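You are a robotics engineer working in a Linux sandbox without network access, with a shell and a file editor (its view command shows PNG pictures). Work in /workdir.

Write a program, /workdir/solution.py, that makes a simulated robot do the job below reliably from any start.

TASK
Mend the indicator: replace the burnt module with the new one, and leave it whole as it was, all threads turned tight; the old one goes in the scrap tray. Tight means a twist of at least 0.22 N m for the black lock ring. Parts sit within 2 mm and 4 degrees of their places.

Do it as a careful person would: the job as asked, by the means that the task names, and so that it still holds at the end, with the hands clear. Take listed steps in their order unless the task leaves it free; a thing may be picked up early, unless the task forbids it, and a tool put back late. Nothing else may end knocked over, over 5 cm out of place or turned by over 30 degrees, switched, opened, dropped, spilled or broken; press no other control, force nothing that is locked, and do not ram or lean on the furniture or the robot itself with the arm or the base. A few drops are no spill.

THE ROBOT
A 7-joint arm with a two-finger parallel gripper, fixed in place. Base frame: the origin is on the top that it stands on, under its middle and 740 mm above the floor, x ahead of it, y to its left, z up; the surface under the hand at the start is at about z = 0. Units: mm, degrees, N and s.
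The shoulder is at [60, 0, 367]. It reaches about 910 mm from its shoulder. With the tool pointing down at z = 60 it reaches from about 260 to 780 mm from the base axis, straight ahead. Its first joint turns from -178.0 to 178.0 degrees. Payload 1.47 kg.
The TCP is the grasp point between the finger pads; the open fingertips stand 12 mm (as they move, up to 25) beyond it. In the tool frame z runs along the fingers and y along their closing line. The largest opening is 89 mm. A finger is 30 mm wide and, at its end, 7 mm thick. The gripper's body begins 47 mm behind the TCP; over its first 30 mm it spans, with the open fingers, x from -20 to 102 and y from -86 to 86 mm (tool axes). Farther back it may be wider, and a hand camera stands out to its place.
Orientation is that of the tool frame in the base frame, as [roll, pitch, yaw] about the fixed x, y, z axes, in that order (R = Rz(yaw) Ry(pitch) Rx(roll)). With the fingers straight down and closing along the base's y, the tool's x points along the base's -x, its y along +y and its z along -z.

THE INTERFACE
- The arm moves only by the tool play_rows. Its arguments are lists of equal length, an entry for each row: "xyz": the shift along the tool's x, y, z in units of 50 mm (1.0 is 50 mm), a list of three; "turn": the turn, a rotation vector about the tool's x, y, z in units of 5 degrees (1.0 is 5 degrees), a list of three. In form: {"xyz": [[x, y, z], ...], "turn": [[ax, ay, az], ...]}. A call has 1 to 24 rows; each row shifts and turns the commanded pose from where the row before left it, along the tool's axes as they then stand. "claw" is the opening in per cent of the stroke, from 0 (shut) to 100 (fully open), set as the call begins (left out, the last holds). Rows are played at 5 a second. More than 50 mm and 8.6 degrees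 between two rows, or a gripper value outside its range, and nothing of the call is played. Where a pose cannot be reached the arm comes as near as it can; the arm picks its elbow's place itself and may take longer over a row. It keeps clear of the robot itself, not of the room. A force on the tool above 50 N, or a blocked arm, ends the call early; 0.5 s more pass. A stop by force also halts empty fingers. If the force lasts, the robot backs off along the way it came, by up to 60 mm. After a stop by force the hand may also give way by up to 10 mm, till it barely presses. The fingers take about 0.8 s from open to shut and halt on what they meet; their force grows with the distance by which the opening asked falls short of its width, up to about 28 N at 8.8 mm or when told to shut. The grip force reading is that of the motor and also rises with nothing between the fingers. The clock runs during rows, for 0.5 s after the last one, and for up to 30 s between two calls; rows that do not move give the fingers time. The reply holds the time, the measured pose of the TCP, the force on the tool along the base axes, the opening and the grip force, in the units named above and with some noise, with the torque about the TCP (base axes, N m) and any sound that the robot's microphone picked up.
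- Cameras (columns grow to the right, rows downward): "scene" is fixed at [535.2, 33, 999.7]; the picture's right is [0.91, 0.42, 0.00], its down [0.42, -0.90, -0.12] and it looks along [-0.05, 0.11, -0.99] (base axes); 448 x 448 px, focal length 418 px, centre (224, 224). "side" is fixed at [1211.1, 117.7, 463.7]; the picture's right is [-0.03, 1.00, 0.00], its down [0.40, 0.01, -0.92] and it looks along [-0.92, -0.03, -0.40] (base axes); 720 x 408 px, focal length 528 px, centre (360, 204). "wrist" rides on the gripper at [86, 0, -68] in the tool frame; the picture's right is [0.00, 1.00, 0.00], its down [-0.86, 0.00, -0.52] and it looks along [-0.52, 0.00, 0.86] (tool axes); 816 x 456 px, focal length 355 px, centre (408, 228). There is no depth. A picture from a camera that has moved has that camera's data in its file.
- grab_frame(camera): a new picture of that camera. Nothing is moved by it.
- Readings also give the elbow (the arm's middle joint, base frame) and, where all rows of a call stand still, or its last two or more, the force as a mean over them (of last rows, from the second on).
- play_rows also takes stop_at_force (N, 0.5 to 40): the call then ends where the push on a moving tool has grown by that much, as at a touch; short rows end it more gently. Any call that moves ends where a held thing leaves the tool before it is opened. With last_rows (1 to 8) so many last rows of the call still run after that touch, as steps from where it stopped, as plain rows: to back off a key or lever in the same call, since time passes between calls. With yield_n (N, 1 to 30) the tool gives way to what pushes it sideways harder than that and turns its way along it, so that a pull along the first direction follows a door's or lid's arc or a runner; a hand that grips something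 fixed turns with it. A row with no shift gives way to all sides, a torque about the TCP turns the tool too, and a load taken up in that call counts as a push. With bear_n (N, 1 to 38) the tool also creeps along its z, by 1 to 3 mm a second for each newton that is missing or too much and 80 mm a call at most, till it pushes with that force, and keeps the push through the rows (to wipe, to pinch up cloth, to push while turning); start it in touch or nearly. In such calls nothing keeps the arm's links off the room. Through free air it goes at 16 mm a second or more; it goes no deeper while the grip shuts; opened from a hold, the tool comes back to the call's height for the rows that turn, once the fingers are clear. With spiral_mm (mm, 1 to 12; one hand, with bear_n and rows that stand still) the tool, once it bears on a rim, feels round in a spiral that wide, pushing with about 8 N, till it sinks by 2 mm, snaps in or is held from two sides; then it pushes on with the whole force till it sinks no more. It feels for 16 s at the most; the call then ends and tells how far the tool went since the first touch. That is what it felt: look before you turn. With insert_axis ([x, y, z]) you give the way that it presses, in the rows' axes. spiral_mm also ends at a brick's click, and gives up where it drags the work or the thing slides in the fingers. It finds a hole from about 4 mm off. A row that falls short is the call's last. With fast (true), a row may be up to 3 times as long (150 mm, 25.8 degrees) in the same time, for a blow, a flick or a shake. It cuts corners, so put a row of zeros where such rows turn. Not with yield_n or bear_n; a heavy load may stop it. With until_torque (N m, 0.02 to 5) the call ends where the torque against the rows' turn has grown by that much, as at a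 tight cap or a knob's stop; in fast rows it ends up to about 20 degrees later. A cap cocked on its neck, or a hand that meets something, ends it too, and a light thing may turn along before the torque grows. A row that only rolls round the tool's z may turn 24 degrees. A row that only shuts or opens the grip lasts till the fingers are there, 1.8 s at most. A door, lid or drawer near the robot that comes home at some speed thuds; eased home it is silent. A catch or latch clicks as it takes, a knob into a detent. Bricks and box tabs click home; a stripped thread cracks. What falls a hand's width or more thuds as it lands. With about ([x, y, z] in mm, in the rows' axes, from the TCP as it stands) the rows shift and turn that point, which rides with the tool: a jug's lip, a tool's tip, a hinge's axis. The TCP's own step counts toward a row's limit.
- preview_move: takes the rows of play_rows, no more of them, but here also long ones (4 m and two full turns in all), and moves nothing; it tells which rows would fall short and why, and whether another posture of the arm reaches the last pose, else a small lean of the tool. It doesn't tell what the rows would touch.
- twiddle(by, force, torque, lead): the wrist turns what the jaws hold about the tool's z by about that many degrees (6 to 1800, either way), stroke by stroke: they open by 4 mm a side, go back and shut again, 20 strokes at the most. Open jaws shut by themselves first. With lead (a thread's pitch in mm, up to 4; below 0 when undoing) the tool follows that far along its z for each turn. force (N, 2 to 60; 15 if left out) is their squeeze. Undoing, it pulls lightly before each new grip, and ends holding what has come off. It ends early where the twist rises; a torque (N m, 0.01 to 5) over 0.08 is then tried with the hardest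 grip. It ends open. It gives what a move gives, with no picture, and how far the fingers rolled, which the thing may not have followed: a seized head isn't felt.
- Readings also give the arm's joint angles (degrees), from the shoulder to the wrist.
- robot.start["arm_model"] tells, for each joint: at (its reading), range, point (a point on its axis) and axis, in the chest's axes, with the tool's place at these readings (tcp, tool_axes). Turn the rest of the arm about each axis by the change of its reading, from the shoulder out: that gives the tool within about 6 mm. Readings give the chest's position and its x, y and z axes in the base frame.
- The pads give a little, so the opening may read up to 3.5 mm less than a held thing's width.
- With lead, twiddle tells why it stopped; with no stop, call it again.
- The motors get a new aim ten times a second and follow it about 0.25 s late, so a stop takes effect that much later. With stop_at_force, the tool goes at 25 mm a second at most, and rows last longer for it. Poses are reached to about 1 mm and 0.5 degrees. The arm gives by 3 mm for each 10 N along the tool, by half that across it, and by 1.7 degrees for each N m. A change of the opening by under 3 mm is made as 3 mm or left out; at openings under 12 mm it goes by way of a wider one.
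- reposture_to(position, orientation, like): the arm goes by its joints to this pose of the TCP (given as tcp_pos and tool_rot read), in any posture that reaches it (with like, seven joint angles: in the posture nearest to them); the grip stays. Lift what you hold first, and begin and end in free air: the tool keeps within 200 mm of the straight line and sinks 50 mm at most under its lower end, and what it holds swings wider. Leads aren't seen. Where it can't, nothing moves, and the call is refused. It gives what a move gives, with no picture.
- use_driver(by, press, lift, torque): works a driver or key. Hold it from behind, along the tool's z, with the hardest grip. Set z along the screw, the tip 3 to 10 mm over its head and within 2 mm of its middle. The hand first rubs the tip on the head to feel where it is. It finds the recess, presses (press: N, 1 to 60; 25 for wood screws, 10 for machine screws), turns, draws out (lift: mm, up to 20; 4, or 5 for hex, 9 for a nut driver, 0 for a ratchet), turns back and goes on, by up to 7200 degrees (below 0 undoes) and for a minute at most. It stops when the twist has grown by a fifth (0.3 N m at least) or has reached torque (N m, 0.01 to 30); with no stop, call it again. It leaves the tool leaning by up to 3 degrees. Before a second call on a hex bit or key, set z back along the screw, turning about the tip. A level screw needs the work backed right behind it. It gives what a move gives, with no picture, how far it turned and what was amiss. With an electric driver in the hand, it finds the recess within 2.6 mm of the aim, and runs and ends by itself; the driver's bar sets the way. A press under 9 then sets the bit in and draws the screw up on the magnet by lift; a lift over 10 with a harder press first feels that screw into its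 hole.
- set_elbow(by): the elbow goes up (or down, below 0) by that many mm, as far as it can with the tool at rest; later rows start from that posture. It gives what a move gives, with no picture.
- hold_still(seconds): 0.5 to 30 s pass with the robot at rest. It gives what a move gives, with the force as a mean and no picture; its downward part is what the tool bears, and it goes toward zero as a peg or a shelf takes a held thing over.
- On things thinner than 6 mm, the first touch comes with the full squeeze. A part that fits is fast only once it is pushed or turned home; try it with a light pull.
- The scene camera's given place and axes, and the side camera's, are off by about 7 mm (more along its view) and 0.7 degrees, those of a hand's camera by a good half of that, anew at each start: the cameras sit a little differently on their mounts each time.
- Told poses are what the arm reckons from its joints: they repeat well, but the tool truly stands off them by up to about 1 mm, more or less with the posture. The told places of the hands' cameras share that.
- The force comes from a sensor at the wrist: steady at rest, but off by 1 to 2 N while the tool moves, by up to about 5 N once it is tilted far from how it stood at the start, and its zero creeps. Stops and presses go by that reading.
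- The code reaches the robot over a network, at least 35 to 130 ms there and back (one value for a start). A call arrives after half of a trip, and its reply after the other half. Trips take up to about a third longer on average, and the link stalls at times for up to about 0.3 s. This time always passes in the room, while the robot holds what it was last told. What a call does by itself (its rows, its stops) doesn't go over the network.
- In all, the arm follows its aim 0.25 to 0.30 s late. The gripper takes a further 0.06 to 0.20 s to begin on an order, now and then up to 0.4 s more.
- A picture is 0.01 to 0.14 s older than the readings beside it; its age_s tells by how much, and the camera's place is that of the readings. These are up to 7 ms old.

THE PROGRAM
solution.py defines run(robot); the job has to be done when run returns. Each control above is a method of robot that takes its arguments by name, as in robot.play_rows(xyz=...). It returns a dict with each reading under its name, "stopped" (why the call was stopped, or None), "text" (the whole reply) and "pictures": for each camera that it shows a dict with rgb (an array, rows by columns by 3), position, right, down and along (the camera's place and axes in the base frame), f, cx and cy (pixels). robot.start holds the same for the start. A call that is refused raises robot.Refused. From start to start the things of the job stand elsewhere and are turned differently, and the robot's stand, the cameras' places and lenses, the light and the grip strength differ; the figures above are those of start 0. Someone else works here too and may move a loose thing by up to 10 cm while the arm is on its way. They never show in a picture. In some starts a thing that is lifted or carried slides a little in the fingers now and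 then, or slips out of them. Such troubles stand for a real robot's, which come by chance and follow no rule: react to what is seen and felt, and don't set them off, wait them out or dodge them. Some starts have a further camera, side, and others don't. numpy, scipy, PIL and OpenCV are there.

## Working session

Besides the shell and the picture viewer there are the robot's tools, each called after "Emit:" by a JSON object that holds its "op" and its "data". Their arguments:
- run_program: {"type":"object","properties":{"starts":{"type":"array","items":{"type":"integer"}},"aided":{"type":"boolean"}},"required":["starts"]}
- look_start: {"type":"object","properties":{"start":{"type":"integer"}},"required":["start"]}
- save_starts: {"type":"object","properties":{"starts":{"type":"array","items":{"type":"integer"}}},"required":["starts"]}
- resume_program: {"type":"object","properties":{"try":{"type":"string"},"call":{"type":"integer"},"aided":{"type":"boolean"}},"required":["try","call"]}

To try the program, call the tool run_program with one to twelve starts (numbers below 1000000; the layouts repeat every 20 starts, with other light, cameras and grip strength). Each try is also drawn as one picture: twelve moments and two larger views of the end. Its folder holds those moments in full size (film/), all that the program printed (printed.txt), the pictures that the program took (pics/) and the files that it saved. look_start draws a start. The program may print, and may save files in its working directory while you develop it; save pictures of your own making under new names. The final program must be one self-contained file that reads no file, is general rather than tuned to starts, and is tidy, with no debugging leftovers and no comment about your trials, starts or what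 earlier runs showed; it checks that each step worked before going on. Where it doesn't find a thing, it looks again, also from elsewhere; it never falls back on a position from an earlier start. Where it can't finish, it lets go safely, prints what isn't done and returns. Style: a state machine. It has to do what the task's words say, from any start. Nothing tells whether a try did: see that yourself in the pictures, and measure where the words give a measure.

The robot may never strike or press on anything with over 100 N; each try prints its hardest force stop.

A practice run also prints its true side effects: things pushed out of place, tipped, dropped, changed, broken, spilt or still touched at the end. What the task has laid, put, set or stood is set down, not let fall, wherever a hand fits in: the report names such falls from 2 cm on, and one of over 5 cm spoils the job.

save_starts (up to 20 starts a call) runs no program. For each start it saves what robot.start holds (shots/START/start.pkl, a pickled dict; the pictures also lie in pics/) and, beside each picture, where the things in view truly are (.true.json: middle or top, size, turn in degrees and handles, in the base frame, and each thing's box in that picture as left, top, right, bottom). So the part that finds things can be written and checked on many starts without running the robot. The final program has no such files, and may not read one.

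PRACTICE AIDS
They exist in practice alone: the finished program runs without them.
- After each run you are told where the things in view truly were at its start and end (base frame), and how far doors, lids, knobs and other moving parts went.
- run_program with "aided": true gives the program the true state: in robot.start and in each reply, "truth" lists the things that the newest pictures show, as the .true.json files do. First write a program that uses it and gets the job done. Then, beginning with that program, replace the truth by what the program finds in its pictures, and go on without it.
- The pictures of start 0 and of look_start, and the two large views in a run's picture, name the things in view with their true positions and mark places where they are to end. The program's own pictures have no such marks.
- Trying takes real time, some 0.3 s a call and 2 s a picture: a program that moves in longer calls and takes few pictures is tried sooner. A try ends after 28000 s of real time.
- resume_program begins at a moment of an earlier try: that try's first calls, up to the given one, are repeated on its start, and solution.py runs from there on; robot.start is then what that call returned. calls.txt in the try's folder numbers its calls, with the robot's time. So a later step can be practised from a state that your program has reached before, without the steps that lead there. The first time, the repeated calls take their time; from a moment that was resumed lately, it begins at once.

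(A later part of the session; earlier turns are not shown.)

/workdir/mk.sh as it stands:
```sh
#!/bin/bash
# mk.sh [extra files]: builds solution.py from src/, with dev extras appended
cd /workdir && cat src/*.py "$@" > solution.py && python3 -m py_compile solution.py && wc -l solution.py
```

Emit:
{"op": "run_program", "data": {"starts": [240,241,243,247,249,251,254,257], "aided": true}}

```text
start 240: the program ran to its end; ended at 1063 s after 683 calls; force stops 0; side effects: none; picture: runs/035_start240/film.png
truly, at the start (base frame, mm): new module middle [682.0, 67.0, 11.0], turned -154.0 degrees; amber dome middle [450.0, 70.0, 65.0], turned 180.0 degrees; black lock ring middle [450.0, 70.0, 43.0], turned 180.0 degrees; scrap top [230.0, -20.0, 4.0], turned 180.0 degrees; leaflet middle [405.0, -258.0, 133.0], turned 172.0 degrees; spares tray middle [682.0, 67.0, 10.0], turned -154.0 degrees; scrap tray middle [230.0, -20.0, 10.0], turned 180.0 degrees
truly, at the end (base frame, mm): new module middle [450.0, 69.0, 51.0], turned -87.0 degrees; amber dome middle [450.0, 69.0, 65.0], turned 156.0 degrees; black lock ring middle [450.0, 70.0, 43.0], turned 174.0 degrees; burnt module middle [251.0, -22.0, 11.0], turned 162.0 degrees; scrap top [230.0, -20.0, 4.0], turned 180.0 degrees; spares tray middle [682.0, 67.0, 10.0], turned -154.0 degrees; scrap tray middle [230.0, -20.0, 10.0], turned 180.0 degrees; leaflet middle [405.0, -258.0, 133.0], turned 172.0 degrees
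310 seat: provoked
372 the new module has to be taken again
438 seat: provoked
591 seat: provoked
734 the dome has to be taken again
806 seat: provoked
1063 the indicator is mended

start 241: the program ran to its end; ended at 1251 s after 781 calls; force stops 0; side effects: none; picture: runs/035_start241/film.png
truly, at the start (base frame, mm): new module middle [191.0, -401.0, 11.0], turned 5.0 degrees; amber dome middle [400.0, -370.0, 65.0], turned 0.0 degrees; black lock ring middle [400.0, -370.0, 43.0], turned 0.0 degrees; scrap top [620.0, -280.0, 4.0], turned 0.0 degrees; leaflet middle [402.0, -104.0, 133.0], turned 1.0 degrees; scrap tray middle [620.0, -280.0, 10.0], turned 0.0 degrees; spares tray middle [191.0, -401.0, 10.0], turned 5.0 degrees
truly, at the end (base frame, mm): new module middle [400.0, -370.0, 51.0], turned 30.0 degrees; reflector cup middle [400.0, -370.0, 56.0], turned -2.0 degrees; white diffuser middle [333.0, -235.0, 8.0], turned 50.0 degrees; amber dome middle [520.0, -370.0, 21.0], turned 9.0 degrees; black lock ring middle [390.0, -500.0, 8.0], turned 155.0 degrees; burnt module middle [622.0, -281.0, 11.0], turned 21.0 degrees; scrap top [620.0, -280.0, 4.0], turned 0.0 degrees; leaflet middle [402.0, -104.0, 133.0], turned 1.0 degrees; spares tray middle [191.0, -401.0, 10.0], turned 5.0 degrees; scrap tray middle [620.0, -280.0, 10.0], turned 0.0 degrees
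369 seat: provoked
484 seat: provoked
768 pick: the fingers do not get at it
787 pick: the fingers do not get at it
806 pick: the fingers do not get at it
825 pick: the fingers do not get at it
844 pick: the fingers do not get at it
862 pick: the fingers do not get at it
880 pick: the fingers do not get at it
899 pick: the fingers do not get at it
918 pick: the fingers do not get at it
936 pick: the fingers do not get at it
955 pick: the fingers do not get at it
974 pick: the fingers do not get at it
993 pick: the fingers do not get at it
1013 pick: the fingers do not get at it
1032 pick: the fingers do not get at it
1051 pick: the fingers do not get at it
1070 pick: the fingers do not get at it
1089 pick: the fingers do not get at it
1108 pick: the fingers do not get at it
1127 pick: the fingers do not get at it
1145 pick: the fingers do not get at it
1164 pick: the fingers do not get at it
1186 pick: the fingers do not get at it
1206 pick: the fingers do not get at it
1225 pick: the fingers do not get at it
1244 pick: the fingers do not get at it
1251 not done: seat the diffuser
1251 not done: seat the dome
1251 not done: seat the lock ring
1251 not done: the lock ring is not seen to be home and tight

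start 243: the program ran to its end; ended at 1725 s after 892 calls; force stops 0; side effects: none; picture: runs/035_start243/film.png
truly, at the start (base frame, mm): new module middle [732.0, 13.0, 11.0], turned -179.0 degrees; amber dome middle [550.0, 70.0, 65.0], turned 180.0 degrees; black lock ring middle [550.0, 70.0, 43.0], turned 180.0 degrees; scrap top [330.0, -20.0, 4.0], turned 180.0 degrees; scrap tray middle [330.0, -20.0, 10.0], turned 180.0 degrees
truly, at the end (base frame, mm): new module middle [550.0, 70.0, 51.0], turned -172.0 degrees; amber dome middle [550.0, 70.0, 65.0], turned 176.0 degrees; black lock ring middle [550.0, 70.0, 43.0], turned 53.0 degrees; burnt module middle [332.0, -20.0, 11.0], turned 168.0 degrees; scrap top [330.0, -20.0, 4.0], turned 180.0 degrees; spares tray middle [732.0, 13.0, 10.0], turned -179.0 degrees; scrap tray middle [330.0, -20.0, 10.0], turned 180.0 degrees; leaflet middle [441.0, -255.0, 133.0], turned -175.0 degrees
143 park: provoked
274 park: provoked
471 seat: provoked
573 the diffuser has to be taken again
625 the diffuser has to be taken again
678 the diffuser has to be taken again
699 park: it slipped out of the fingers
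772 the diffuser has to be taken again
825 the diffuser has to be taken again
872 the diffuser has to be taken again
998 seat: provoked
1065 pick: the fingers shut at 48 mm
1127 pick: the fingers shut at 48 mm
1192 pick: the fingers shut at 48 mm
1255 pick: the fingers shut at 54 mm
1297 pick: the fingers do not get at it
1350 pick: the fingers do not get at it
1406 pick: the fingers do not get at it
1460 pick: the fingers do not get at it
1725 the indicator is mended

start 247: the program ran to its end; ended at 2020 s after 793 calls; force stops 0; side effects: none; picture: runs/035_start247/film.png
truly, at the start (base frame, mm): new module middle [692.0, 61.0, 11.0], turned -172.0 degrees; amber dome middle [500.0, 120.0, 65.0], turned 180.0 degrees; black lock ring middle [500.0, 120.0, 43.0], turned 180.0 degrees; scrap top [280.0, 30.0, 4.0], turned 180.0 degrees; leaflet middle [487.0, -167.0, 133.0], turned -174.0 degrees; scrap tray middle [280.0, 30.0, 10.0], turned 180.0 degrees; spares tray middle [692.0, 61.0, 10.0], turned -172.0 degrees
truly, at the end (base frame, mm): new module middle [500.0, 120.0, 51.0], turned -162.0 degrees; amber dome middle [500.0, 119.0, 65.0], turned -125.0 degrees; black lock ring middle [440.0, 223.0, 8.0], turned 84.0 degrees; burnt module middle [301.0, 31.0, 11.0], turned 173.0 degrees; scrap top [280.0, 30.0, 4.0], turned 180.0 degrees; spares tray middle [692.0, 61.0, 10.0], turned -172.0 degrees; leaflet middle [487.0, -167.0, 133.0], turned -174.0 degrees; scrap tray middle [280.0, 30.0, 10.0], turned 180.0 degrees
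450 seat: provoked
560 the dome has to be taken again
639 seat: provoked
668 pick: the fingers do not get at it
717 pick: the fingers do not get at it
768 pick: the fingers do not get at it
817 pick: the fingers do not get at it
867 pick: the fingers do not get at it
918 pick: the fingers do not get at it
1004 pick: the fingers shut at 54 mm
1048 pick: the fingers do not get at it
1101 pick: the fingers do not get at it
1151 pick: the fingers do not get at it
1204 pick: the fingers do not get at it
1260 pick: the fingers do not get at it
1313 pick: the fingers do not get at it
1364 pick: the fingers do not get at it
1452 pick: the fingers shut at 54 mm
1494 pick: the fingers do not get at it
1547 pick: the fingers do not get at it
1597 pick: the fingers do not get at it
1647 pick: the fingers do not get at it
1698 pick: the fingers do not get at it
1749 pick: the fingers do not get at it
1797 pick: the fingers do not get at it
1849 pick: the fingers do not get at it
1901 pick: the fingers do not get at it
1952 pick: the fingers do not get at it
2001 pick: the fingers do not get at it
2020 not done: park the lock ring
2020 not done: seat the dome
2020 not done: seat the lock ring
2020 not done: the lock ring is not seen to be home and tight

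start 249: the program ran to its end; ended at 2595 s after 1116 calls; force stops 0; side effects: none; picture: runs/035_start249/film.png
truly, at the start (base frame, mm): new module middle [323.0, 640.0, 11.0], turned -112.0 degrees; amber dome middle [280.0, 450.0, 65.0], turned -90.0 degrees; black lock ring middle [280.0, 450.0, 43.0], turned -90.0 degrees; scrap top [370.0, 230.0, 4.0], turned -90.0 degrees; scrap tray middle [370.0, 230.0, 10.0], turned -90.0 degrees; leaflet middle [558.0, 441.0, 133.0], turned -90.0 degrees
truly, at the end (base frame, mm): new module middle [281.0, 451.0, 51.0], turned -113.0 degrees; amber dome middle [280.0, 451.0, 65.0], turned -90.0 degrees; black lock ring middle [284.0, 444.0, 73.0], turned 59.0 degrees; burnt module middle [371.0, 207.0, 11.0], turned -57.0 degrees; scrap top [370.0, 230.0, 4.0], turned -90.0 degrees; spares tray middle [323.0, 640.0, 10.0], turned -112.0 degrees; leaflet middle [558.0, 441.0, 133.0], turned -90.0 degrees; scrap tray middle [370.0, 230.0, 10.0], turned -90.0 degrees
399 seat: provoked
494 the diffuser has to be taken again
614 pick: the fingers shut at 22 mm
664 pick: the fingers shut at 25 mm
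713 pick: the fingers shut at 22 mm
762 pick: the fingers shut at 25 mm
808 pick: the fingers shut at 24 mm
851 pick: the fingers shut at 24 mm
897 pick: the fingers shut at 25 mm
945 pick: the fingers shut at 26 mm
991 pick: the fingers shut at 22 mm
1163 the diffuser has to be taken again
1217 the diffuser has to be taken again
1339 seat: provoked
1368 pick: the fingers do not get at it
1420 pick: the fingers do not get at it
1474 pick: the fingers do not get at it
1527 pick: the fingers do not get at it
1580 pick: the fingers do not get at it
1635 pick: the fingers do not get at it
1686 pick: the fingers do not get at it
1737 pick: the fingers do not get at it
1791 pick: the fingers do not get at it
1841 pick: the fingers do not get at it
1867 pick: the fingers do not get at it
1916 pick: the fingers do not get at it
1969 pick: the fingers do not get at it
2020 pick: the fingers do not get at it
2070 pick: the fingers do not get at it
2122 pick: the fingers do not get at it
2172 pick: the fingers do not get at it
2225 pick: the fingers do not get at it
2252 pick: the fingers do not get at it
2305 pick: the fingers do not get at it
2354 pick: the fingers do not get at it
2404 pick: the fingers do not get at it
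2452 pick: the fingers do not get at it
2500 pick: the fingers do not get at it
2548 pick: the fingers do not get at it
2574 pick: the fingers do not get at it
2595 not done: park the lock ring
2595 not done: seat the dome
2595 not done: seat the lock ring
2595 not done: the lock ring is not seen to be home and tight

start 251: the program ran to its end; ended at 787 s after 455 calls; force stops 0; side effects: none; picture: runs/035_start251/film.png
truly, at the start (base frame, mm): new module middle [626.0, -100.0, 11.0], turned 155.0 degrees; amber dome middle [450.0, -30.0, 65.0], turned 180.0 degrees; black lock ring middle [450.0, -30.0, 43.0], turned 180.0 degrees; scrap top [230.0, -120.0, 4.0], turned 180.0 degrees; scrap tray middle [230.0, -120.0, 10.0], turned 180.0 degrees
truly, at the end (base frame, mm): new module middle [626.0, -100.0, 11.0], turned 155.0 degrees; reflector cup middle [579.0, 20.0, 12.0], turned 164.0 degrees; white diffuser middle [559.0, 90.0, 8.0], turned 164.0 degrees; amber dome middle [534.0, -133.0, 22.0], turned -167.0 degrees; black lock ring middle [448.0, 113.0, 8.0], turned -1.0 degrees; burnt module middle [443.0, 109.0, 7.0], turned -153.0 degrees; scrap top [230.0, -120.0, 4.0], turned 180.0 degrees; spares tray middle [626.0, -100.0, 10.0], turned 155.0 degrees; leaflet middle [475.0, -316.0, 133.0], turned -176.0 degrees; scrap tray middle [230.0, -120.0, 10.0], turned 180.0 degrees
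169 park: provoked
291 scrap: provoked
323 scrap: it slipped out of the fingers
344 pick: the fingers do not get at it
370 pick: the fingers do not get at it
394 pick: the fingers do not get at it
435 pick: the fingers shut at 0 mm
459 pick: the fingers do not get at it
487 pick: the fingers do not get at it
512 pick: the fingers do not get at it
538 pick: the fingers do not get at it
569 pick: the fingers do not get at it
628 pick: the fingers do not get at it
637 pick: the fingers do not get at it
648 pick: the fingers do not get at it
658 pick: the fingers do not get at it
669 pick: the fingers do not get at it
679 pick: the fingers do not get at it
689 pick: the fingers do not get at it
700 pick: the fingers do not get at it
710 pick: the fingers do not get at it
721 pick: the fingers do not get at it
732 pick: the fingers do not get at it
742 pick: the fingers do not get at it
752 pick: the fingers do not get at it
763 pick: the fingers do not get at it
773 pick: the fingers do not get at it
783 pick: the fingers do not get at it
787 not done: scrap the burnt module
787 not done: seat the new module
787 not done: seat the reflector
787 not done: seat the diffuser
787 not done: seat the dome
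787 not done: seat the lock ring
787 not done: the lock ring is not seen to be home and tight

start 254: the program ran to its end; ended at 1158 s after 429 calls; force stops 0; side effects: none; picture: runs/035_start254/film.png
truly, at the start (base frame, mm): new module middle [643.0, -61.0, 11.0], turned -158.0 degrees; amber dome middle [450.0, -80.0, 65.0], turned 180.0 degrees; black lock ring middle [450.0, -80.0, 43.0], turned 180.0 degrees; scrap top [230.0, -170.0, 4.0], turned 180.0 degrees; spares tray middle [643.0, -61.0, 10.0], turned -158.0 degrees
truly, at the end (base frame, mm): new module middle [643.0, -61.0, 11.0], turned -158.0 degrees; amber dome middle [450.0, -81.0, 65.0], turned 180.0 degrees; black lock ring middle [538.0, -12.0, 14.0], turned -78.0 degrees; scrap top [230.0, -170.0, 4.0], turned 180.0 degrees; spares tray middle [643.0, -61.0, 10.0], turned -158.0 degrees; leaflet middle [558.0, -364.0, 133.0], turned -172.0 degrees; scrap tray middle [230.0, -170.0, 10.0], turned 180.0 degrees
137 park: provoked
212 pick: the fingers shut at 54 mm
236 pick: the fingers do not get at it
292 pick: the fingers shut at 54 mm
308 pick: the fingers do not get at it
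335 pick: the fingers do not get at it
363 pick: the fingers do not get at it
390 pick: the fingers do not get at it
450 pick: the fingers shut at 54 mm
505 pick: the fingers shut at 54 mm
555 pick: the fingers shut at 54 mm
571 pick: the fingers do not get at it
599 pick: the fingers do not get at it
626 pick: the fingers do not get at it
684 pick: the fingers shut at 54 mm
699 pick: the fingers do not get at it
724 pick: the fingers do not get at it
785 pick: the fingers shut at 54 mm
800 pick: the fingers do not get at it
828 pick: the fingers do not get at it
857 pick: the fingers do not get at it
917 pick: the fingers shut at 54 mm
971 pick: the fingers shut at 54 mm
1019 pick: the fingers shut at 54 mm
1075 pick: the fingers shut at 54 mm
1090 pick: the fingers do not get at it
1150 pick: the fingers shut at 54 mm
1158 not done: park the lock ring
1158 not done: park the dome
1158 not done: park the diffuser
1158 not done: park the reflector
1158 not done: scrap the burnt module
1158 not done: seat the new module
1158 not done: seat the reflector
1158 not done: seat the diffuser
1158 not done: seat the dome
1158 not done: seat the lock ring
1158 not done: the lock ring is not seen to be home and tight

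start 257: the program ran to its end; ended at 848 s after 473 calls; force stops 0; side effects: none; picture: runs/035_start257/film.png
truly, at the start (base frame, mm): new module middle [547.0, -84.0, 11.0], turned -178.0 degrees; amber dome middle [400.0, 20.0, 65.0], turned 180.0 degrees; black lock ring middle [400.0, 20.0, 43.0], turned 180.0 degrees; scrap top [180.0, -70.0, 4.0], turned 180.0 degrees; leaflet middle [333.0, -274.0, 133.0], turned -177.0 degrees; spares tray middle [547.0, -84.0, 10.0], turned -178.0 degrees; scrap tray middle [180.0, -70.0, 10.0], turned 180.0 degrees
truly, at the end (base frame, mm): new module middle [547.0, -84.0, 11.0], turned -178.0 degrees; reflector cup middle [546.0, -15.0, 18.0], turned 96.0 degrees; white diffuser middle [528.0, 150.0, 8.0], turned -165.0 degrees; amber dome middle [559.0, 52.0, 21.0], turned -178.0 degrees; black lock ring middle [428.0, 151.0, 8.0], turned -1.0 degrees; burnt module middle [420.0, -161.0, 11.0], turned 100.0 degrees; scrap top [180.0, -70.0, 4.0], turned 180.0 degrees; spares tray middle [547.0, -84.0, 10.0], turned -178.0 degrees; leaflet middle [333.0, -274.0, 133.0], turned -177.0 degrees; scrap tray middle [180.0, -70.0, 10.0], turned 180.0 degrees
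257 park: provoked
318 scrap: provoked
462 locate: the burnt module is nowhere to be seen
606 locate: the burnt module is nowhere to be seen
734 locate: the burnt module is nowhere to be seen
842 locate: the burnt module is nowhere to be seen
848 not done: scrap the burnt module
848 not done: seat the new module
848 not done: seat the reflector
848 not done: seat the diffuser
848 not done: seat the dome
848 not done: seat the lock ring
848 not done: the lock ring is not seen to be home and tight
```

```bash
cd /workdir && ./mk.sh >/dev/null; for d in runs/035_*; do echo $d; grep -E "DROP" $d/log.txt | sed 's/from.*local//' | cut -c1-150 | head -40; done
```

```text
runs/035_start240
 310.2 DROP new module SEAT  [ -3.57 -47.44  66.2 ] -> ([445.0, -22.0, 7.0], 'tilt', 0, 'yaw', -160.0)
 438.2 DROP reflector SEAT  [-24.78 -36.51  82.8 ] -> ([391.0, -25.0, 12.0], 'tilt', 0, 'yaw', 174.0)
 590.6 DROP dome SEAT  [-26.01   2.01 111.8 ] -> ([359.0, 83.0, 24.0], 'tilt', 157, 'yaw', 33.0)
 805.7 DROP lock ring SEAT  [  9.72  -1.02 114.  ] -> ([458.0, 68.0, 73.0], 'tilt', 45, 'yaw', -30.0)
runs/035_start241
 369.0 DROP reflector SEAT  [-8.18  1.43 83.6 ] -> ([273.0, -291.0, 12.0], 'tilt', 0, 'yaw', -24.0)
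 484.2 DROP diffuser SEAT  [-12.09   8.83  96.75] -> ([333.0, -235.0, 8.0], 'tilt', 180, 'yaw', 50.0)
runs/035_start243
 143.4 DROP lock ring PARK  [-39.84  -5.92 108.8 ] -> ([444.0, 58.0, 8.0], 'tilt', 180, 'yaw', -150.0)
 274.1 DROP reflector PARK  [11.25 25.95 90.1 ] -> ([611.0, 211.0, 12.0], 'tilt', 0, 'yaw', 163.0)
 470.9 DROP diffuser SEAT  [ 37.01 -23.74  92.75] -> ([647.0, 13.0, 8.0], 'tilt', 180, 'yaw', -48.0)
 998.5 DROP lock ring SEAT  [ -2.96  30.76 125.16] -> ([556.0, 193.0, 8.0], 'tilt', 0, 'yaw', -112.0)
runs/035_start247
 449.9 DROP dome SEAT  [ 37.37   2.86 116.  ] -> ([635.0, 149.0, 22.0], 'tilt', 96, 'yaw', -54.0)
 638.7 DROP lock ring SEAT  [-10.81  19.06 109.5 ] -> ([440.0, 223.0, 8.0], 'tilt', 180, 'yaw', 84.0)
runs/035_start249
 399.1 DROP diffuser SEAT  [ -2.24 -14.9   93.35] -> ([354.0, 445.0, 8.0], 'tilt', 180, 'yaw', -45.0)
1338.6 DROP lock ring SEAT  [ -8.82  -6.43 114.5 ] -> ([284.0, 444.0, 73.0], 'tilt', 44, 'yaw', 59.0)
runs/035_start251
 169.1 DROP dome PARK  [ 11.58 -20.17 113.5 ] -> ([534.0, -133.0, 22.0], 'tilt', 96, 'yaw', -167.0)
 290.8 DROP burnt module SCRAP  [32.08 32.76 69.8 ] -> ([473.0, 34.0, 7.0], 'tilt', 0, 'yaw', -170.0)
runs/035_start254
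 137.2 DROP lock ring PARK  [ 32.27  27.92 108.2 ] -> ([538.0, -12.0, 14.0], 'tilt', 168, 'yaw', -78.0)
runs/035_start257
 256.7 DROP reflector PARK  [ 9.44 -7.93 81.4 ] -> None
 318.3 DROP burnt module SCRAP  [ -4.86 -44.38  67.3 ] -> ([420.0, -161.0, 11.0], 'tilt', 90, 'yaw', 100.0)
```

```bash
cd /workdir && wc -l solution.py src/*.py && cmp <(cat src/*.py) solution.py && echo "plain build"; for s in 254 247; do echo == $s; awk '/DROP lock ring/{f=1} f' runs/035_start$s/log.txt | grep -E "study|DROP|!!|hold|PICK" | head -16 | cut -c1-215; done; echo == 243; awk '$1>990' runs/035_start243/log.txt | grep -E "study|DROP|!!|hold" | head -14 | cut -c1-215
```

```text
  1503 solution.py
   233 src/a_arm.py
   193 src/b_view.py
   168 src/c_shape.py
   191 src/d_bench.py
   178 src/e_hand.py
   211 src/f_find.py
   329 src/g_job.py
  3006 total
plain build
== 254
 137.2 DROP lock ring PARK from [481.95 -52.39 108.2 ] local [ 32.27  27.92 108.2 ] -> ([538.0, -12.0, 14.0], 'tilt', 168, 'yaw', -78.0)
 137.2 !! park: provoked
 146.4   study lock ring like 0.00/0.56 n44 raw [446.44 -76.96  14.14] tilt 2.3 -> [446.44 -76.96  14.14] #12 T ([538.0, -12.0, 14.0], 'tilt', 168, 'yaw', -78.0)
 175.0   study lock ring like 0.00/0.60 n44 raw [439.75 -80.67  23.18] tilt 22.3 -> [439.75 -80.67  23.18] #14 T ([538.0, -12.0, 14.0], 'tilt', 168, 'yaw', -78.0)
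 175.0 PICK lockring q [-18.  17.   6. 145.  -5.  18.  -0.]
 211.8 !! pick: the fingers shut at 54 mm
 235.9   study lock ring like 0.66/0.69 n44 raw [442.39 -78.87  22.08] tilt 22.0 -> [442.39 -78.87  22.08] #16 T ([538.0, -12.0, 14.0], 'tilt', 168, 'yaw', -78.0)
 235.9 PICK lockring q [-10.  15.  -2. 146.   2.  19.  -1.]
 235.9 !! pick: the fingers do not get at it
 262.1   study lock ring like 0.69/0.69 n44 raw [442.04 -79.38  22.76] tilt 23.2 -> [442.04 -79.38  22.76] #18 T ([538.0, -12.0, 14.0], 'tilt', 168, 'yaw', -78.0)
 262.1 PICK lockring q [ -9.  15.  -2. 146.   1.  19.  -1.]
 292.0 !! pick: the fingers shut at 54 mm
 307.5   study lock ring like 0.68/0.68 n44 raw [441.87 -79.46  22.67] tilt 23.5 -> [441.87 -79.46  22.67] #20 T ([538.0, -12.0, 14.0], 'tilt', 168, 'yaw', -78.0)
 307.5 PICK lockring q [ 18.  17. -26. 145.  22.  21. -16.]
 307.5 !! pick: the fingers do not get at it
 334.9   study lock ring like 0.66/0.66 n44 raw [442.24 -79.17  23.22] tilt 23.6 -> [442.24 -79.17  23.22] #22 T ([538.0, -12.0, 14.0], 'tilt', 168, 'yaw', -78.0)
== 247
 638.7 DROP lock ring SEAT from [489.53 139.41 109.5 ] local [-10.81  19.06 109.5 ] -> ([440.0, 223.0, 8.0], 'tilt', 180, 'yaw', 84.0)
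 638.7 !! seat: provoked
 648.4   study lock ring like 0.00/0.46 n44 raw [500.94 119.97  56.73] tilt 174.4 -> [500.94 119.97  56.73] #69 T ([440.0, 223.0, 8.0], 'tilt', 180, 'yaw', 84.0)
 667.7   study lock ring like 0.32/0.61 n44 raw [491.36 115.89  20.03] tilt 26.8 -> [491.36 115.89  20.03] #71 T ([440.0, 223.0, 8.0], 'tilt', 180, 'yaw', 84.0)
 667.7 PICK lockring q [  4.  18.  11. 132.  -7.  31.  -9.]
 667.7 !! pick: the fingers do not get at it
 691.0   study lock ring like 0.57/0.61 n44 raw [491.14 114.99  19.63] tilt 25.8 -> [491.14 114.99  19.63] #73 T ([440.0, 223.0, 8.0], 'tilt', 180, 'yaw', 84.0)
 716.7   study lock ring like 0.59/0.59 n44 raw [490.94 115.52  19.68] tilt 25.4 -> [490.94 115.52  19.68] #75 T ([440.0, 223.0, 8.0], 'tilt', 180, 'yaw', 84.0)
 716.7 PICK lockring q [  3.  23.  11. 133.  -9.  24.  -8.]
 716.7 !! pick: the fingers do not get at it
 743.5   study lock ring like 0.56/0.57 n44 raw [490.73 115.53  19.39] tilt 26.1 -> [490.73 115.53  19.39] #77 T ([440.0, 223.0, 8.0], 'tilt', 180, 'yaw', 84.0)
 767.9   study lock ring like 0.55/0.56 n44 raw [490.42 114.81  23.25] tilt 30.1 -> [490.42 114.81  23.25] #79 T ([440.0, 223.0, 8.0], 'tilt', 180, 'yaw', 84.0)
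 767.9 PICK lockring q [  2.  23.  11. 133. -11.  25.  -6.]
 767.9 !! pick: the fingers do not get at it
 794.5   study lock ring like 0.39/0.59 n44 raw [492.53 115.77  22.72] tilt 28.6 -> [492.53 115.77  22.72] #81 T ([440.0, 223.0, 8.0], 'tilt', 180, 'yaw', 84.0)
 817.1   study lock ring like 0.58/0.58 n44 raw [491.71 115.51  21.97] tilt 27.1 -> [491.71 115.51  21.97] #83 T ([440.0, 223.0, 8.0], 'tilt', 180, 'yaw', 84.0)
== 243
 998.5 DROP lock ring SEAT from [546.83 100.4  125.16] local [ -2.96  30.76 125.16] -> ([556.0, 193.0, 8.0], 'tilt', 0, 'yaw', -112.0)
 998.5 !! seat: provoked
1007.7   study lock ring like 0.00/0.54 n44 raw [547.7   67.1   33.99] tilt 71.2 -> [547.7   67.1   33.99] #95 T ([556.0, 193.0, 8.0], 'tilt', 0, 'yaw', -112.0)
1034.9   study lock ring like 0.18/0.60 n44 raw [548.97  70.24  47.97] tilt 8.5 -> [548.97  70.24  47.97] #97 T ([556.0, 193.0, 8.0], 'tilt', 0, 'yaw', -112.0)
1064.8 !! pick: the fingers shut at 48 mm
1075.5   study lock ring like 0.59/0.60 n44 raw [549.    70.2   48.41] tilt 8.0 -> [549.    70.2   48.41] #99 T ([556.0, 193.0, 8.0], 'tilt', 0, 'yaw', -112.0)
1098.1   study lock ring like 0.59/0.60 n44 raw [546.65  68.88  32.71] tilt 167.3 -> [548.96  70.31  48.11] #101 T ([556.0, 193.0, 8.0], 'tilt', 0, 'yaw', -112.0)
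1126.9 !! pick: the fingers shut at 48 mm
1136.9   study lock ring like 0.59/0.60 n44 raw [545.61  76.22  25.52] tilt 162.2 -> [549.2   69.91  49.1 ] #103 T ([556.0, 193.0, 8.0], 'tilt', 0, 'yaw', -112.0)
1161.5   study lock ring like 0.60/0.60 n44 raw [549.03  70.15  48.35] tilt 7.9 -> [549.03  70.15  48.35] #105 T ([556.0, 193.0, 8.0], 'tilt', 0, 'yaw', -112.0)
1192.2 !! pick: the fingers shut at 48 mm
1202.5   study lock ring like 0.58/0.58 n44 raw [548.83  70.17  48.42] tilt 7.5 -> [548.83  70.17  48.42] #107 T ([556.0, 193.0, 8.0], 'tilt', 0, 'yaw', -112.0)
1225.0   study lock ring like 0.52/0.57 n44 raw [542.45  67.66  22.54] tilt 26.3 -> [542.45  67.66  22.54] #109 T ([556.0, 193.0, 8.0], 'tilt', 0, 'yaw', -112.0)
1255.3 !! pick: the fingers shut at 54 mm
```

```bash
cd /workdir; ls; ls src dev old; wc -l src/*.py solution.py; cat mk.sh
```

```text
__pycache__
dev
mk.sh
old
pics
runs
shots
solution.py
src
start0
summ.py
dev:
base.py
cases.py
ed.py
exp_common.py
geo.py
kin.py
lib.py
mont.py
rec.py
t1.py
t10.py
t11.py
t2.py
t3.py
t4.py
t5.py
t6.py
t7.py
t8.py
t9.py
t_flip.py
t_flip2.py
t_id.py
t_traylow.py
t_twin.py
t_twin2.py
x_dome.py
x_drop.py
x_fit.py
x_hung.py
x_sum.py
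x_unit.py
x_wedge.py

old:
src1
src2
src3
src4
src5
src6

src:
a_arm.py
b_view.py
c_shape.py
d_bench.py
e_hand.py
f_find.py
g_job.py
   233 src/a_arm.py
   193 src/b_view.py
   168 src/c_shape.py
   191 src/d_bench.py
   178 src/e_hand.py
   211 src/f_find.py
   329 src/g_job.py
  1503 solution.py
  3006 total
#!/bin/bash
# mk.sh [extra files]: builds solution.py from src/, with dev extras appended
cd /workdir && cat src/*.py "$@" > solution.py && python3 -m py_compile solution.py && wc -l solution.py
```

```bash
cd /workdir; cat src/f_find.py
```

```text
# ---------------------------------------------------------------- finding things

def leaning_axes():
    """Directions some 20 degrees apart, all but the vertical ones."""
    counts = {15: 6, 30: 10, 50: 14, 70: 17, 90: 18, 110: 17, 130: 14, 150: 10, 165: 6}
    return [direction(heading, lean) for lean, count in counts.items() for heading in np.linspace(0.0, 360.0, count, endpoint=False)]


def likeliest(finds):
    """The best of some (likeness, centre, axis); a close call goes to one that is upright."""
    return max(finds, key=lambda find: find[0] + 0.04 * (tilt(find[2]) < 10.0))


class Finder:
    """Finds the fixtures and the parts; where a thing does not show, it looks from elsewhere."""

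    SURE, LIKELY, DOUBTFUL = 0.64, 0.48, 0.4
    FLAT, UPRIGHT = (1.0, 1.0, 0.01, 0.01, 0.01, 0.01), (2.0, 2.0, 2.0, 0.01, 0.01, 0.01)
    FIRM, LOOSE = (2.0, 2.0, 1.0, 2.0, 2.0, 2.0), (5.0, 5.0, 8.0, 10.0, 10.0, 10.0)
    SLID = (0.01, 0.3, 3.0, 0.01, 0.01, 0.01)
    FINE = (3, 2.5, 2, 1.5, 1.5)

    def __init__(self, hand, eyes):
        self.hand, self.eyes, self.arm, self.bench = hand, eyes, hand.arm, hand.bench

    def sweep(self, pos, swings):
        """Headings that swing so far from the radial one, in the order that is nearest to hand."""
        return [radial(pos) + swing for swing in sorted(swings, reverse=wrap(self.arm.heading - radial(pos)) > 0.0)]

    def look_round(self, pos, swings):
        views = []
        for heading in self.sweep(pos, swings):
            self.arm.move(pos, heading)
            views.append(self.eyes.look())
        return views

    def first_views(self):
        yield self.eyes.look()
        yield self.eyes.overview()
        for heading in (0.0, 50.0, -50.0, 100.0, -100.0):
            self.arm.unfold(heading)
            yield from self.look_round(self.arm.pos, (-90.0, 90.0))

    def survey(self):
        """Finds the lamp, calibrates the hand camera on it and maps its surroundings."""
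        for view in self.first_views():
            score, pose = self.bench.lamp.spot(view)
            if score > 0.4 and self.calibrate(pose):
                return
            self.bench.lamp.pose = None
        raise Missing('the indicator is nowhere to be seen')

    def calibrate(self, rough):
        """Looks at the lamp from all round, from high up and from close by; tells whether all views agree."""
        lamp, eyes, swings = self.bench.lamp, self.eyes, (-100.0, -35.0, 35.0, 100.0)
        eyes.mount = np.zeros(6)
        self.arm.unfold(radial(rough))
        high = self.look_round(at(rough, HIGH), swings)
        score, lamp.pose = max((lamp.spot(view) for view in high), key=first)
        if score < 0.4:
            return False
        mount, _ = lamp.calibrate([view.coarse for view in high], eyes.mount, (12, 10, 8, 6, 4, 3))
        mount, score = lamp.calibrate(high, mount, (4, 3, 2, 2))
        if score < 0.55:
            return False
        eyes.mount = mount
        self.take_in(*high)
        low = [self.view_of(at(lamp.pose, 60.0), 75.0, heading) for heading in self.sweep(lamp.pose, swings)]
        eyes.mount, score = lamp.calibrate(high + low, mount, (6, 4, 3, 2, 2, 1.5, 1.5))
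        return score > 0.55

    def take_in(self, *views):
        for view, tray in product(views, self.bench.trays):
            tray.follow(view)
        for view in views:
            self.bench.carve(view)

    def view_of(self, point, distance, wish, shun=None):
        self.hand.hover(*self.hand.vantage(point, distance, wish, shun))
        return self.eyes.look()

    def wide_views(self, point):
        """Views of the surroundings of point, then of the whole bench."""
        lamp = self.bench.lamp.pose
        middles = [at(point, 0.0), at(lamp, 0.0), *(SHOULDER * (1, 1, 0) + 480.0 * direction(radial(lamp) + swing) for swing in (35, -35))]
        for (middle, distance), swing in product(zip(middles, (190.0, 280.0, HIGH, HIGH)), (-90.0, 90.0, 0.0)):
            try:
                pose = self.hand.vantage(middle, distance, radial(middle) + swing)
            except Trouble:
                continue
            self.hand.hover(*pose)
            view = self.eyes.look()
            self.take_in(view)
            yield view

    def find_tray(self, tray):
        """Makes sure of a tray's pose from close by."""
        def confirmed():
            view = self.view_of(at(tray.pose, 0.0), 120.0, radial(tray.pose))
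            self.take_in(view)
            return tray.follow(view)

        if tray.pose is not None and confirmed():
            return
        for view in self.wide_views(self.bench.lamp.pose if tray.pose is None else tray.pose):
            if tray.follow(view) and confirmed():
                return
        raise Missing(f'the {tray.name} is nowhere to be seen')

    def judge(self, part, views, centre, axis, spread):
        """Fits a pose to all views; gives its likeness with it, which is nil where another part lies.

        With nothing near to prop it up, a part neither leans a little nor floats a little; and it is never sunk in the table."""
        centre, axis = part.fit([view.coarse for view in views], centre, axis, spread, (4, 3, 2))
        floor = self.bench.floor(centre, part, part.shape.radius + 2.0)
        free = floor <= Tray.FLOOR
        if free and abs(axis[2]) > 0.85:
            axis, spread = np.sign(axis[2]) * UP, np.minimum(spread, self.UPRIGHT)
        centre, axis = part.fit(views, centre, axis, spread, self.FINE)
        gap = centre[2] - part.shape.depth(axis) - floor * free
        if gap < -2.0 or (free and 2.0 < gap < 8.0):
            centre, axis = part.fit(views, views[-1].cast(views[-1].project(centre), centre[2] - gap), axis, self.FLAT, self.FINE)
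        taken = apart(centre, self.bench.lamp.pose) > 5.0 and any(apart(other.centre, centre) < 6.0 for other in part.screens(centre))
        return 0.0 if taken else np.mean([part.likeness(view, centre, axis) for view in views]), centre, axis

    def guess(self, part, views, xy, reach, count):
        """The likeliest pose near xy, on anything that stands there: on either end, or in one of count other attitudes."""
        levels = [self.bench.floor(xy, part)]
        if apart(xy, self.bench.lamp.pose) < 90.0:
            levels = {0.0, 12.0, 28.0, 54.0, 66.0, 78.0, 44.0, part.seat}

        def scan(level, axis):
            found = [part.scan(view.coarse, at(xy, level + part.shape.depth(axis)), axis, reach) for view in views]
            return sum(map(first, found)), max(found, key=first)[1], axis

        standing = [scan(level, axis) for level, axis in product(levels, (UP, -UP))]
        leaning = sorted((scan(level, axis) for level, axis in product(levels, leaning_axes())), key=first, reverse=True)
        return likeliest(self.judge(part, views, centre, axis, self.LOOSE) for _, centre, axis in standing + leaning[:count])

    def identify(self, part, views, centre, axis):
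        """The likeliest pose near a known one, with either end up."""
        starts = centre, part.scan(views[-1].coarse, centre, axis, 30.0)[1]
        best = likeliest(self.judge(part, views, start, way, self.FIRM) for start, way in product(starts, (axis, -axis)))
        if best[0] > self.SURE and max(tilt(axis), tilt(best[2])) < 5.0:
            return best
        return likeliest([best, self.guess(part, views, centre, 40.0, 24)])

    def examine(self, part, centre, axis, wish):
        """Looks closely from two sides. Gives the views, and the best likeness near centre with its pose."""
        main = self.hand.vantage(centre, 70.0, wish)[1]
        side = main + (70.0 if wrap(main - radial(centre)) < 0.0 else -70.0)
        views = [self.view_of(centre, 70.0, side, main), self.view_of(centre, 70.0, wish)]
        for tray in self.bench.trays:
            tray.follow(views[1])
        return views, self.identify(part, views, centre, axis)

    def study(self, part, centre, axis, wish):
        """Gives close views, and the part's pose if it shows near centre. A doubtful find is looked at a second time."""
        views, (score, *pose) = self.examine(part, centre, axis, wish)
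        if self.DOUBTFUL < score < self.SURE:
            views, (score, *pose) = self.examine(part, *pose, wish)
        return views, self.level(part, views, *pose) if score > self.LIKELY else None

    def level(self, part, views, centre, axis):
        """Makes a pose exact where the part plainly stands on the mat or in a tray."""
        floor = self.bench.floor(centre, part)
        if apart(centre, self.bench.lamp.pose) > 60.0 and tilt(axis) < 5.0 and abs(centre[2] - part.standing(centre, floor)[2]) < 2.0:
            return part.standing(part.fit(views, centre, UP, self.UPRIGHT, self.FINE)[0], floor), UP
        return centre, axis

    def find(self, part, wish):
        """Finds a part: where it was last, else among the stray things that wider views show."""
        last = part.centre
        views, pose = self.study(part, last, part.axis, wish)
        tried = []
        for view in chain(views[::-1], self.wide_views(last)) if pose is None else ():
            strays = [stray for stray in self.bench.strays(view, part) if all(apart(stray, other) > 15.0 for other in tried)]
            guesses = [self.guess(part, [view], stray, 22.0, 4) for stray in strays]
            for score, centre, axis in sorted(guesses, key=first, reverse=True):
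                if pose is None and score > 0.45 and len(tried) < 5:
                    tried.append(centre)
                    pose = self.study(part, centre, axis, wish)[1]
            if pose is not None:
                break
        if pose is None:
            raise Missing(f'the {part.name} is nowhere to be seen')
        part.centre, part.axis = pose

    def shows(self, part):
        """Whether one look from where the hand is shows a part where it was put."""
        score, centre, _ = self.judge(part, [self.eyes.look()], part.centre, part.axis, self.FLAT)
        return score > 0.55 and apart(centre, part.centre) < 3.0

    def take_hold(self, part, centre):
        """Notes a gripped part: at centre, unless it plainly shows elsewhere."""
        view, axis = self.eyes.look(), part.axis
        found, _ = part.fit([view], part.scan(view.coarse, centre, axis, 12.0)[1], axis, self.FLAT)
        moved = apart(found, centre) > 1.8 and part.likeness(view, found, axis) > part.likeness(view, centre, axis) + 0.15
        self.hand.hold(part, found if moved else centre, axis)

    def check_load(self):
        """Follows the load if it has plainly slid along the fingers."""
        view, along = self.eyes.look(), self.arm.rot[:, 2]
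        part, (centre, axis) = self.hand.load, self.hand.load_pose()
        found = max((part.fit([view], centre + slide * along, axis, self.SLID, axes=self.arm.rot)[0] for slide in (-6, -3, 3, 6, 10)),
                    key=lambda place: part.likeness(view, place, axis))
        slide = (found - centre) @ along
        if abs(slide) > 2.5 and part.likeness(view, found, axis) > part.likeness(view, centre, axis) + 0.15:
            self.hand.hold(part, centre + slide * along, axis)
```

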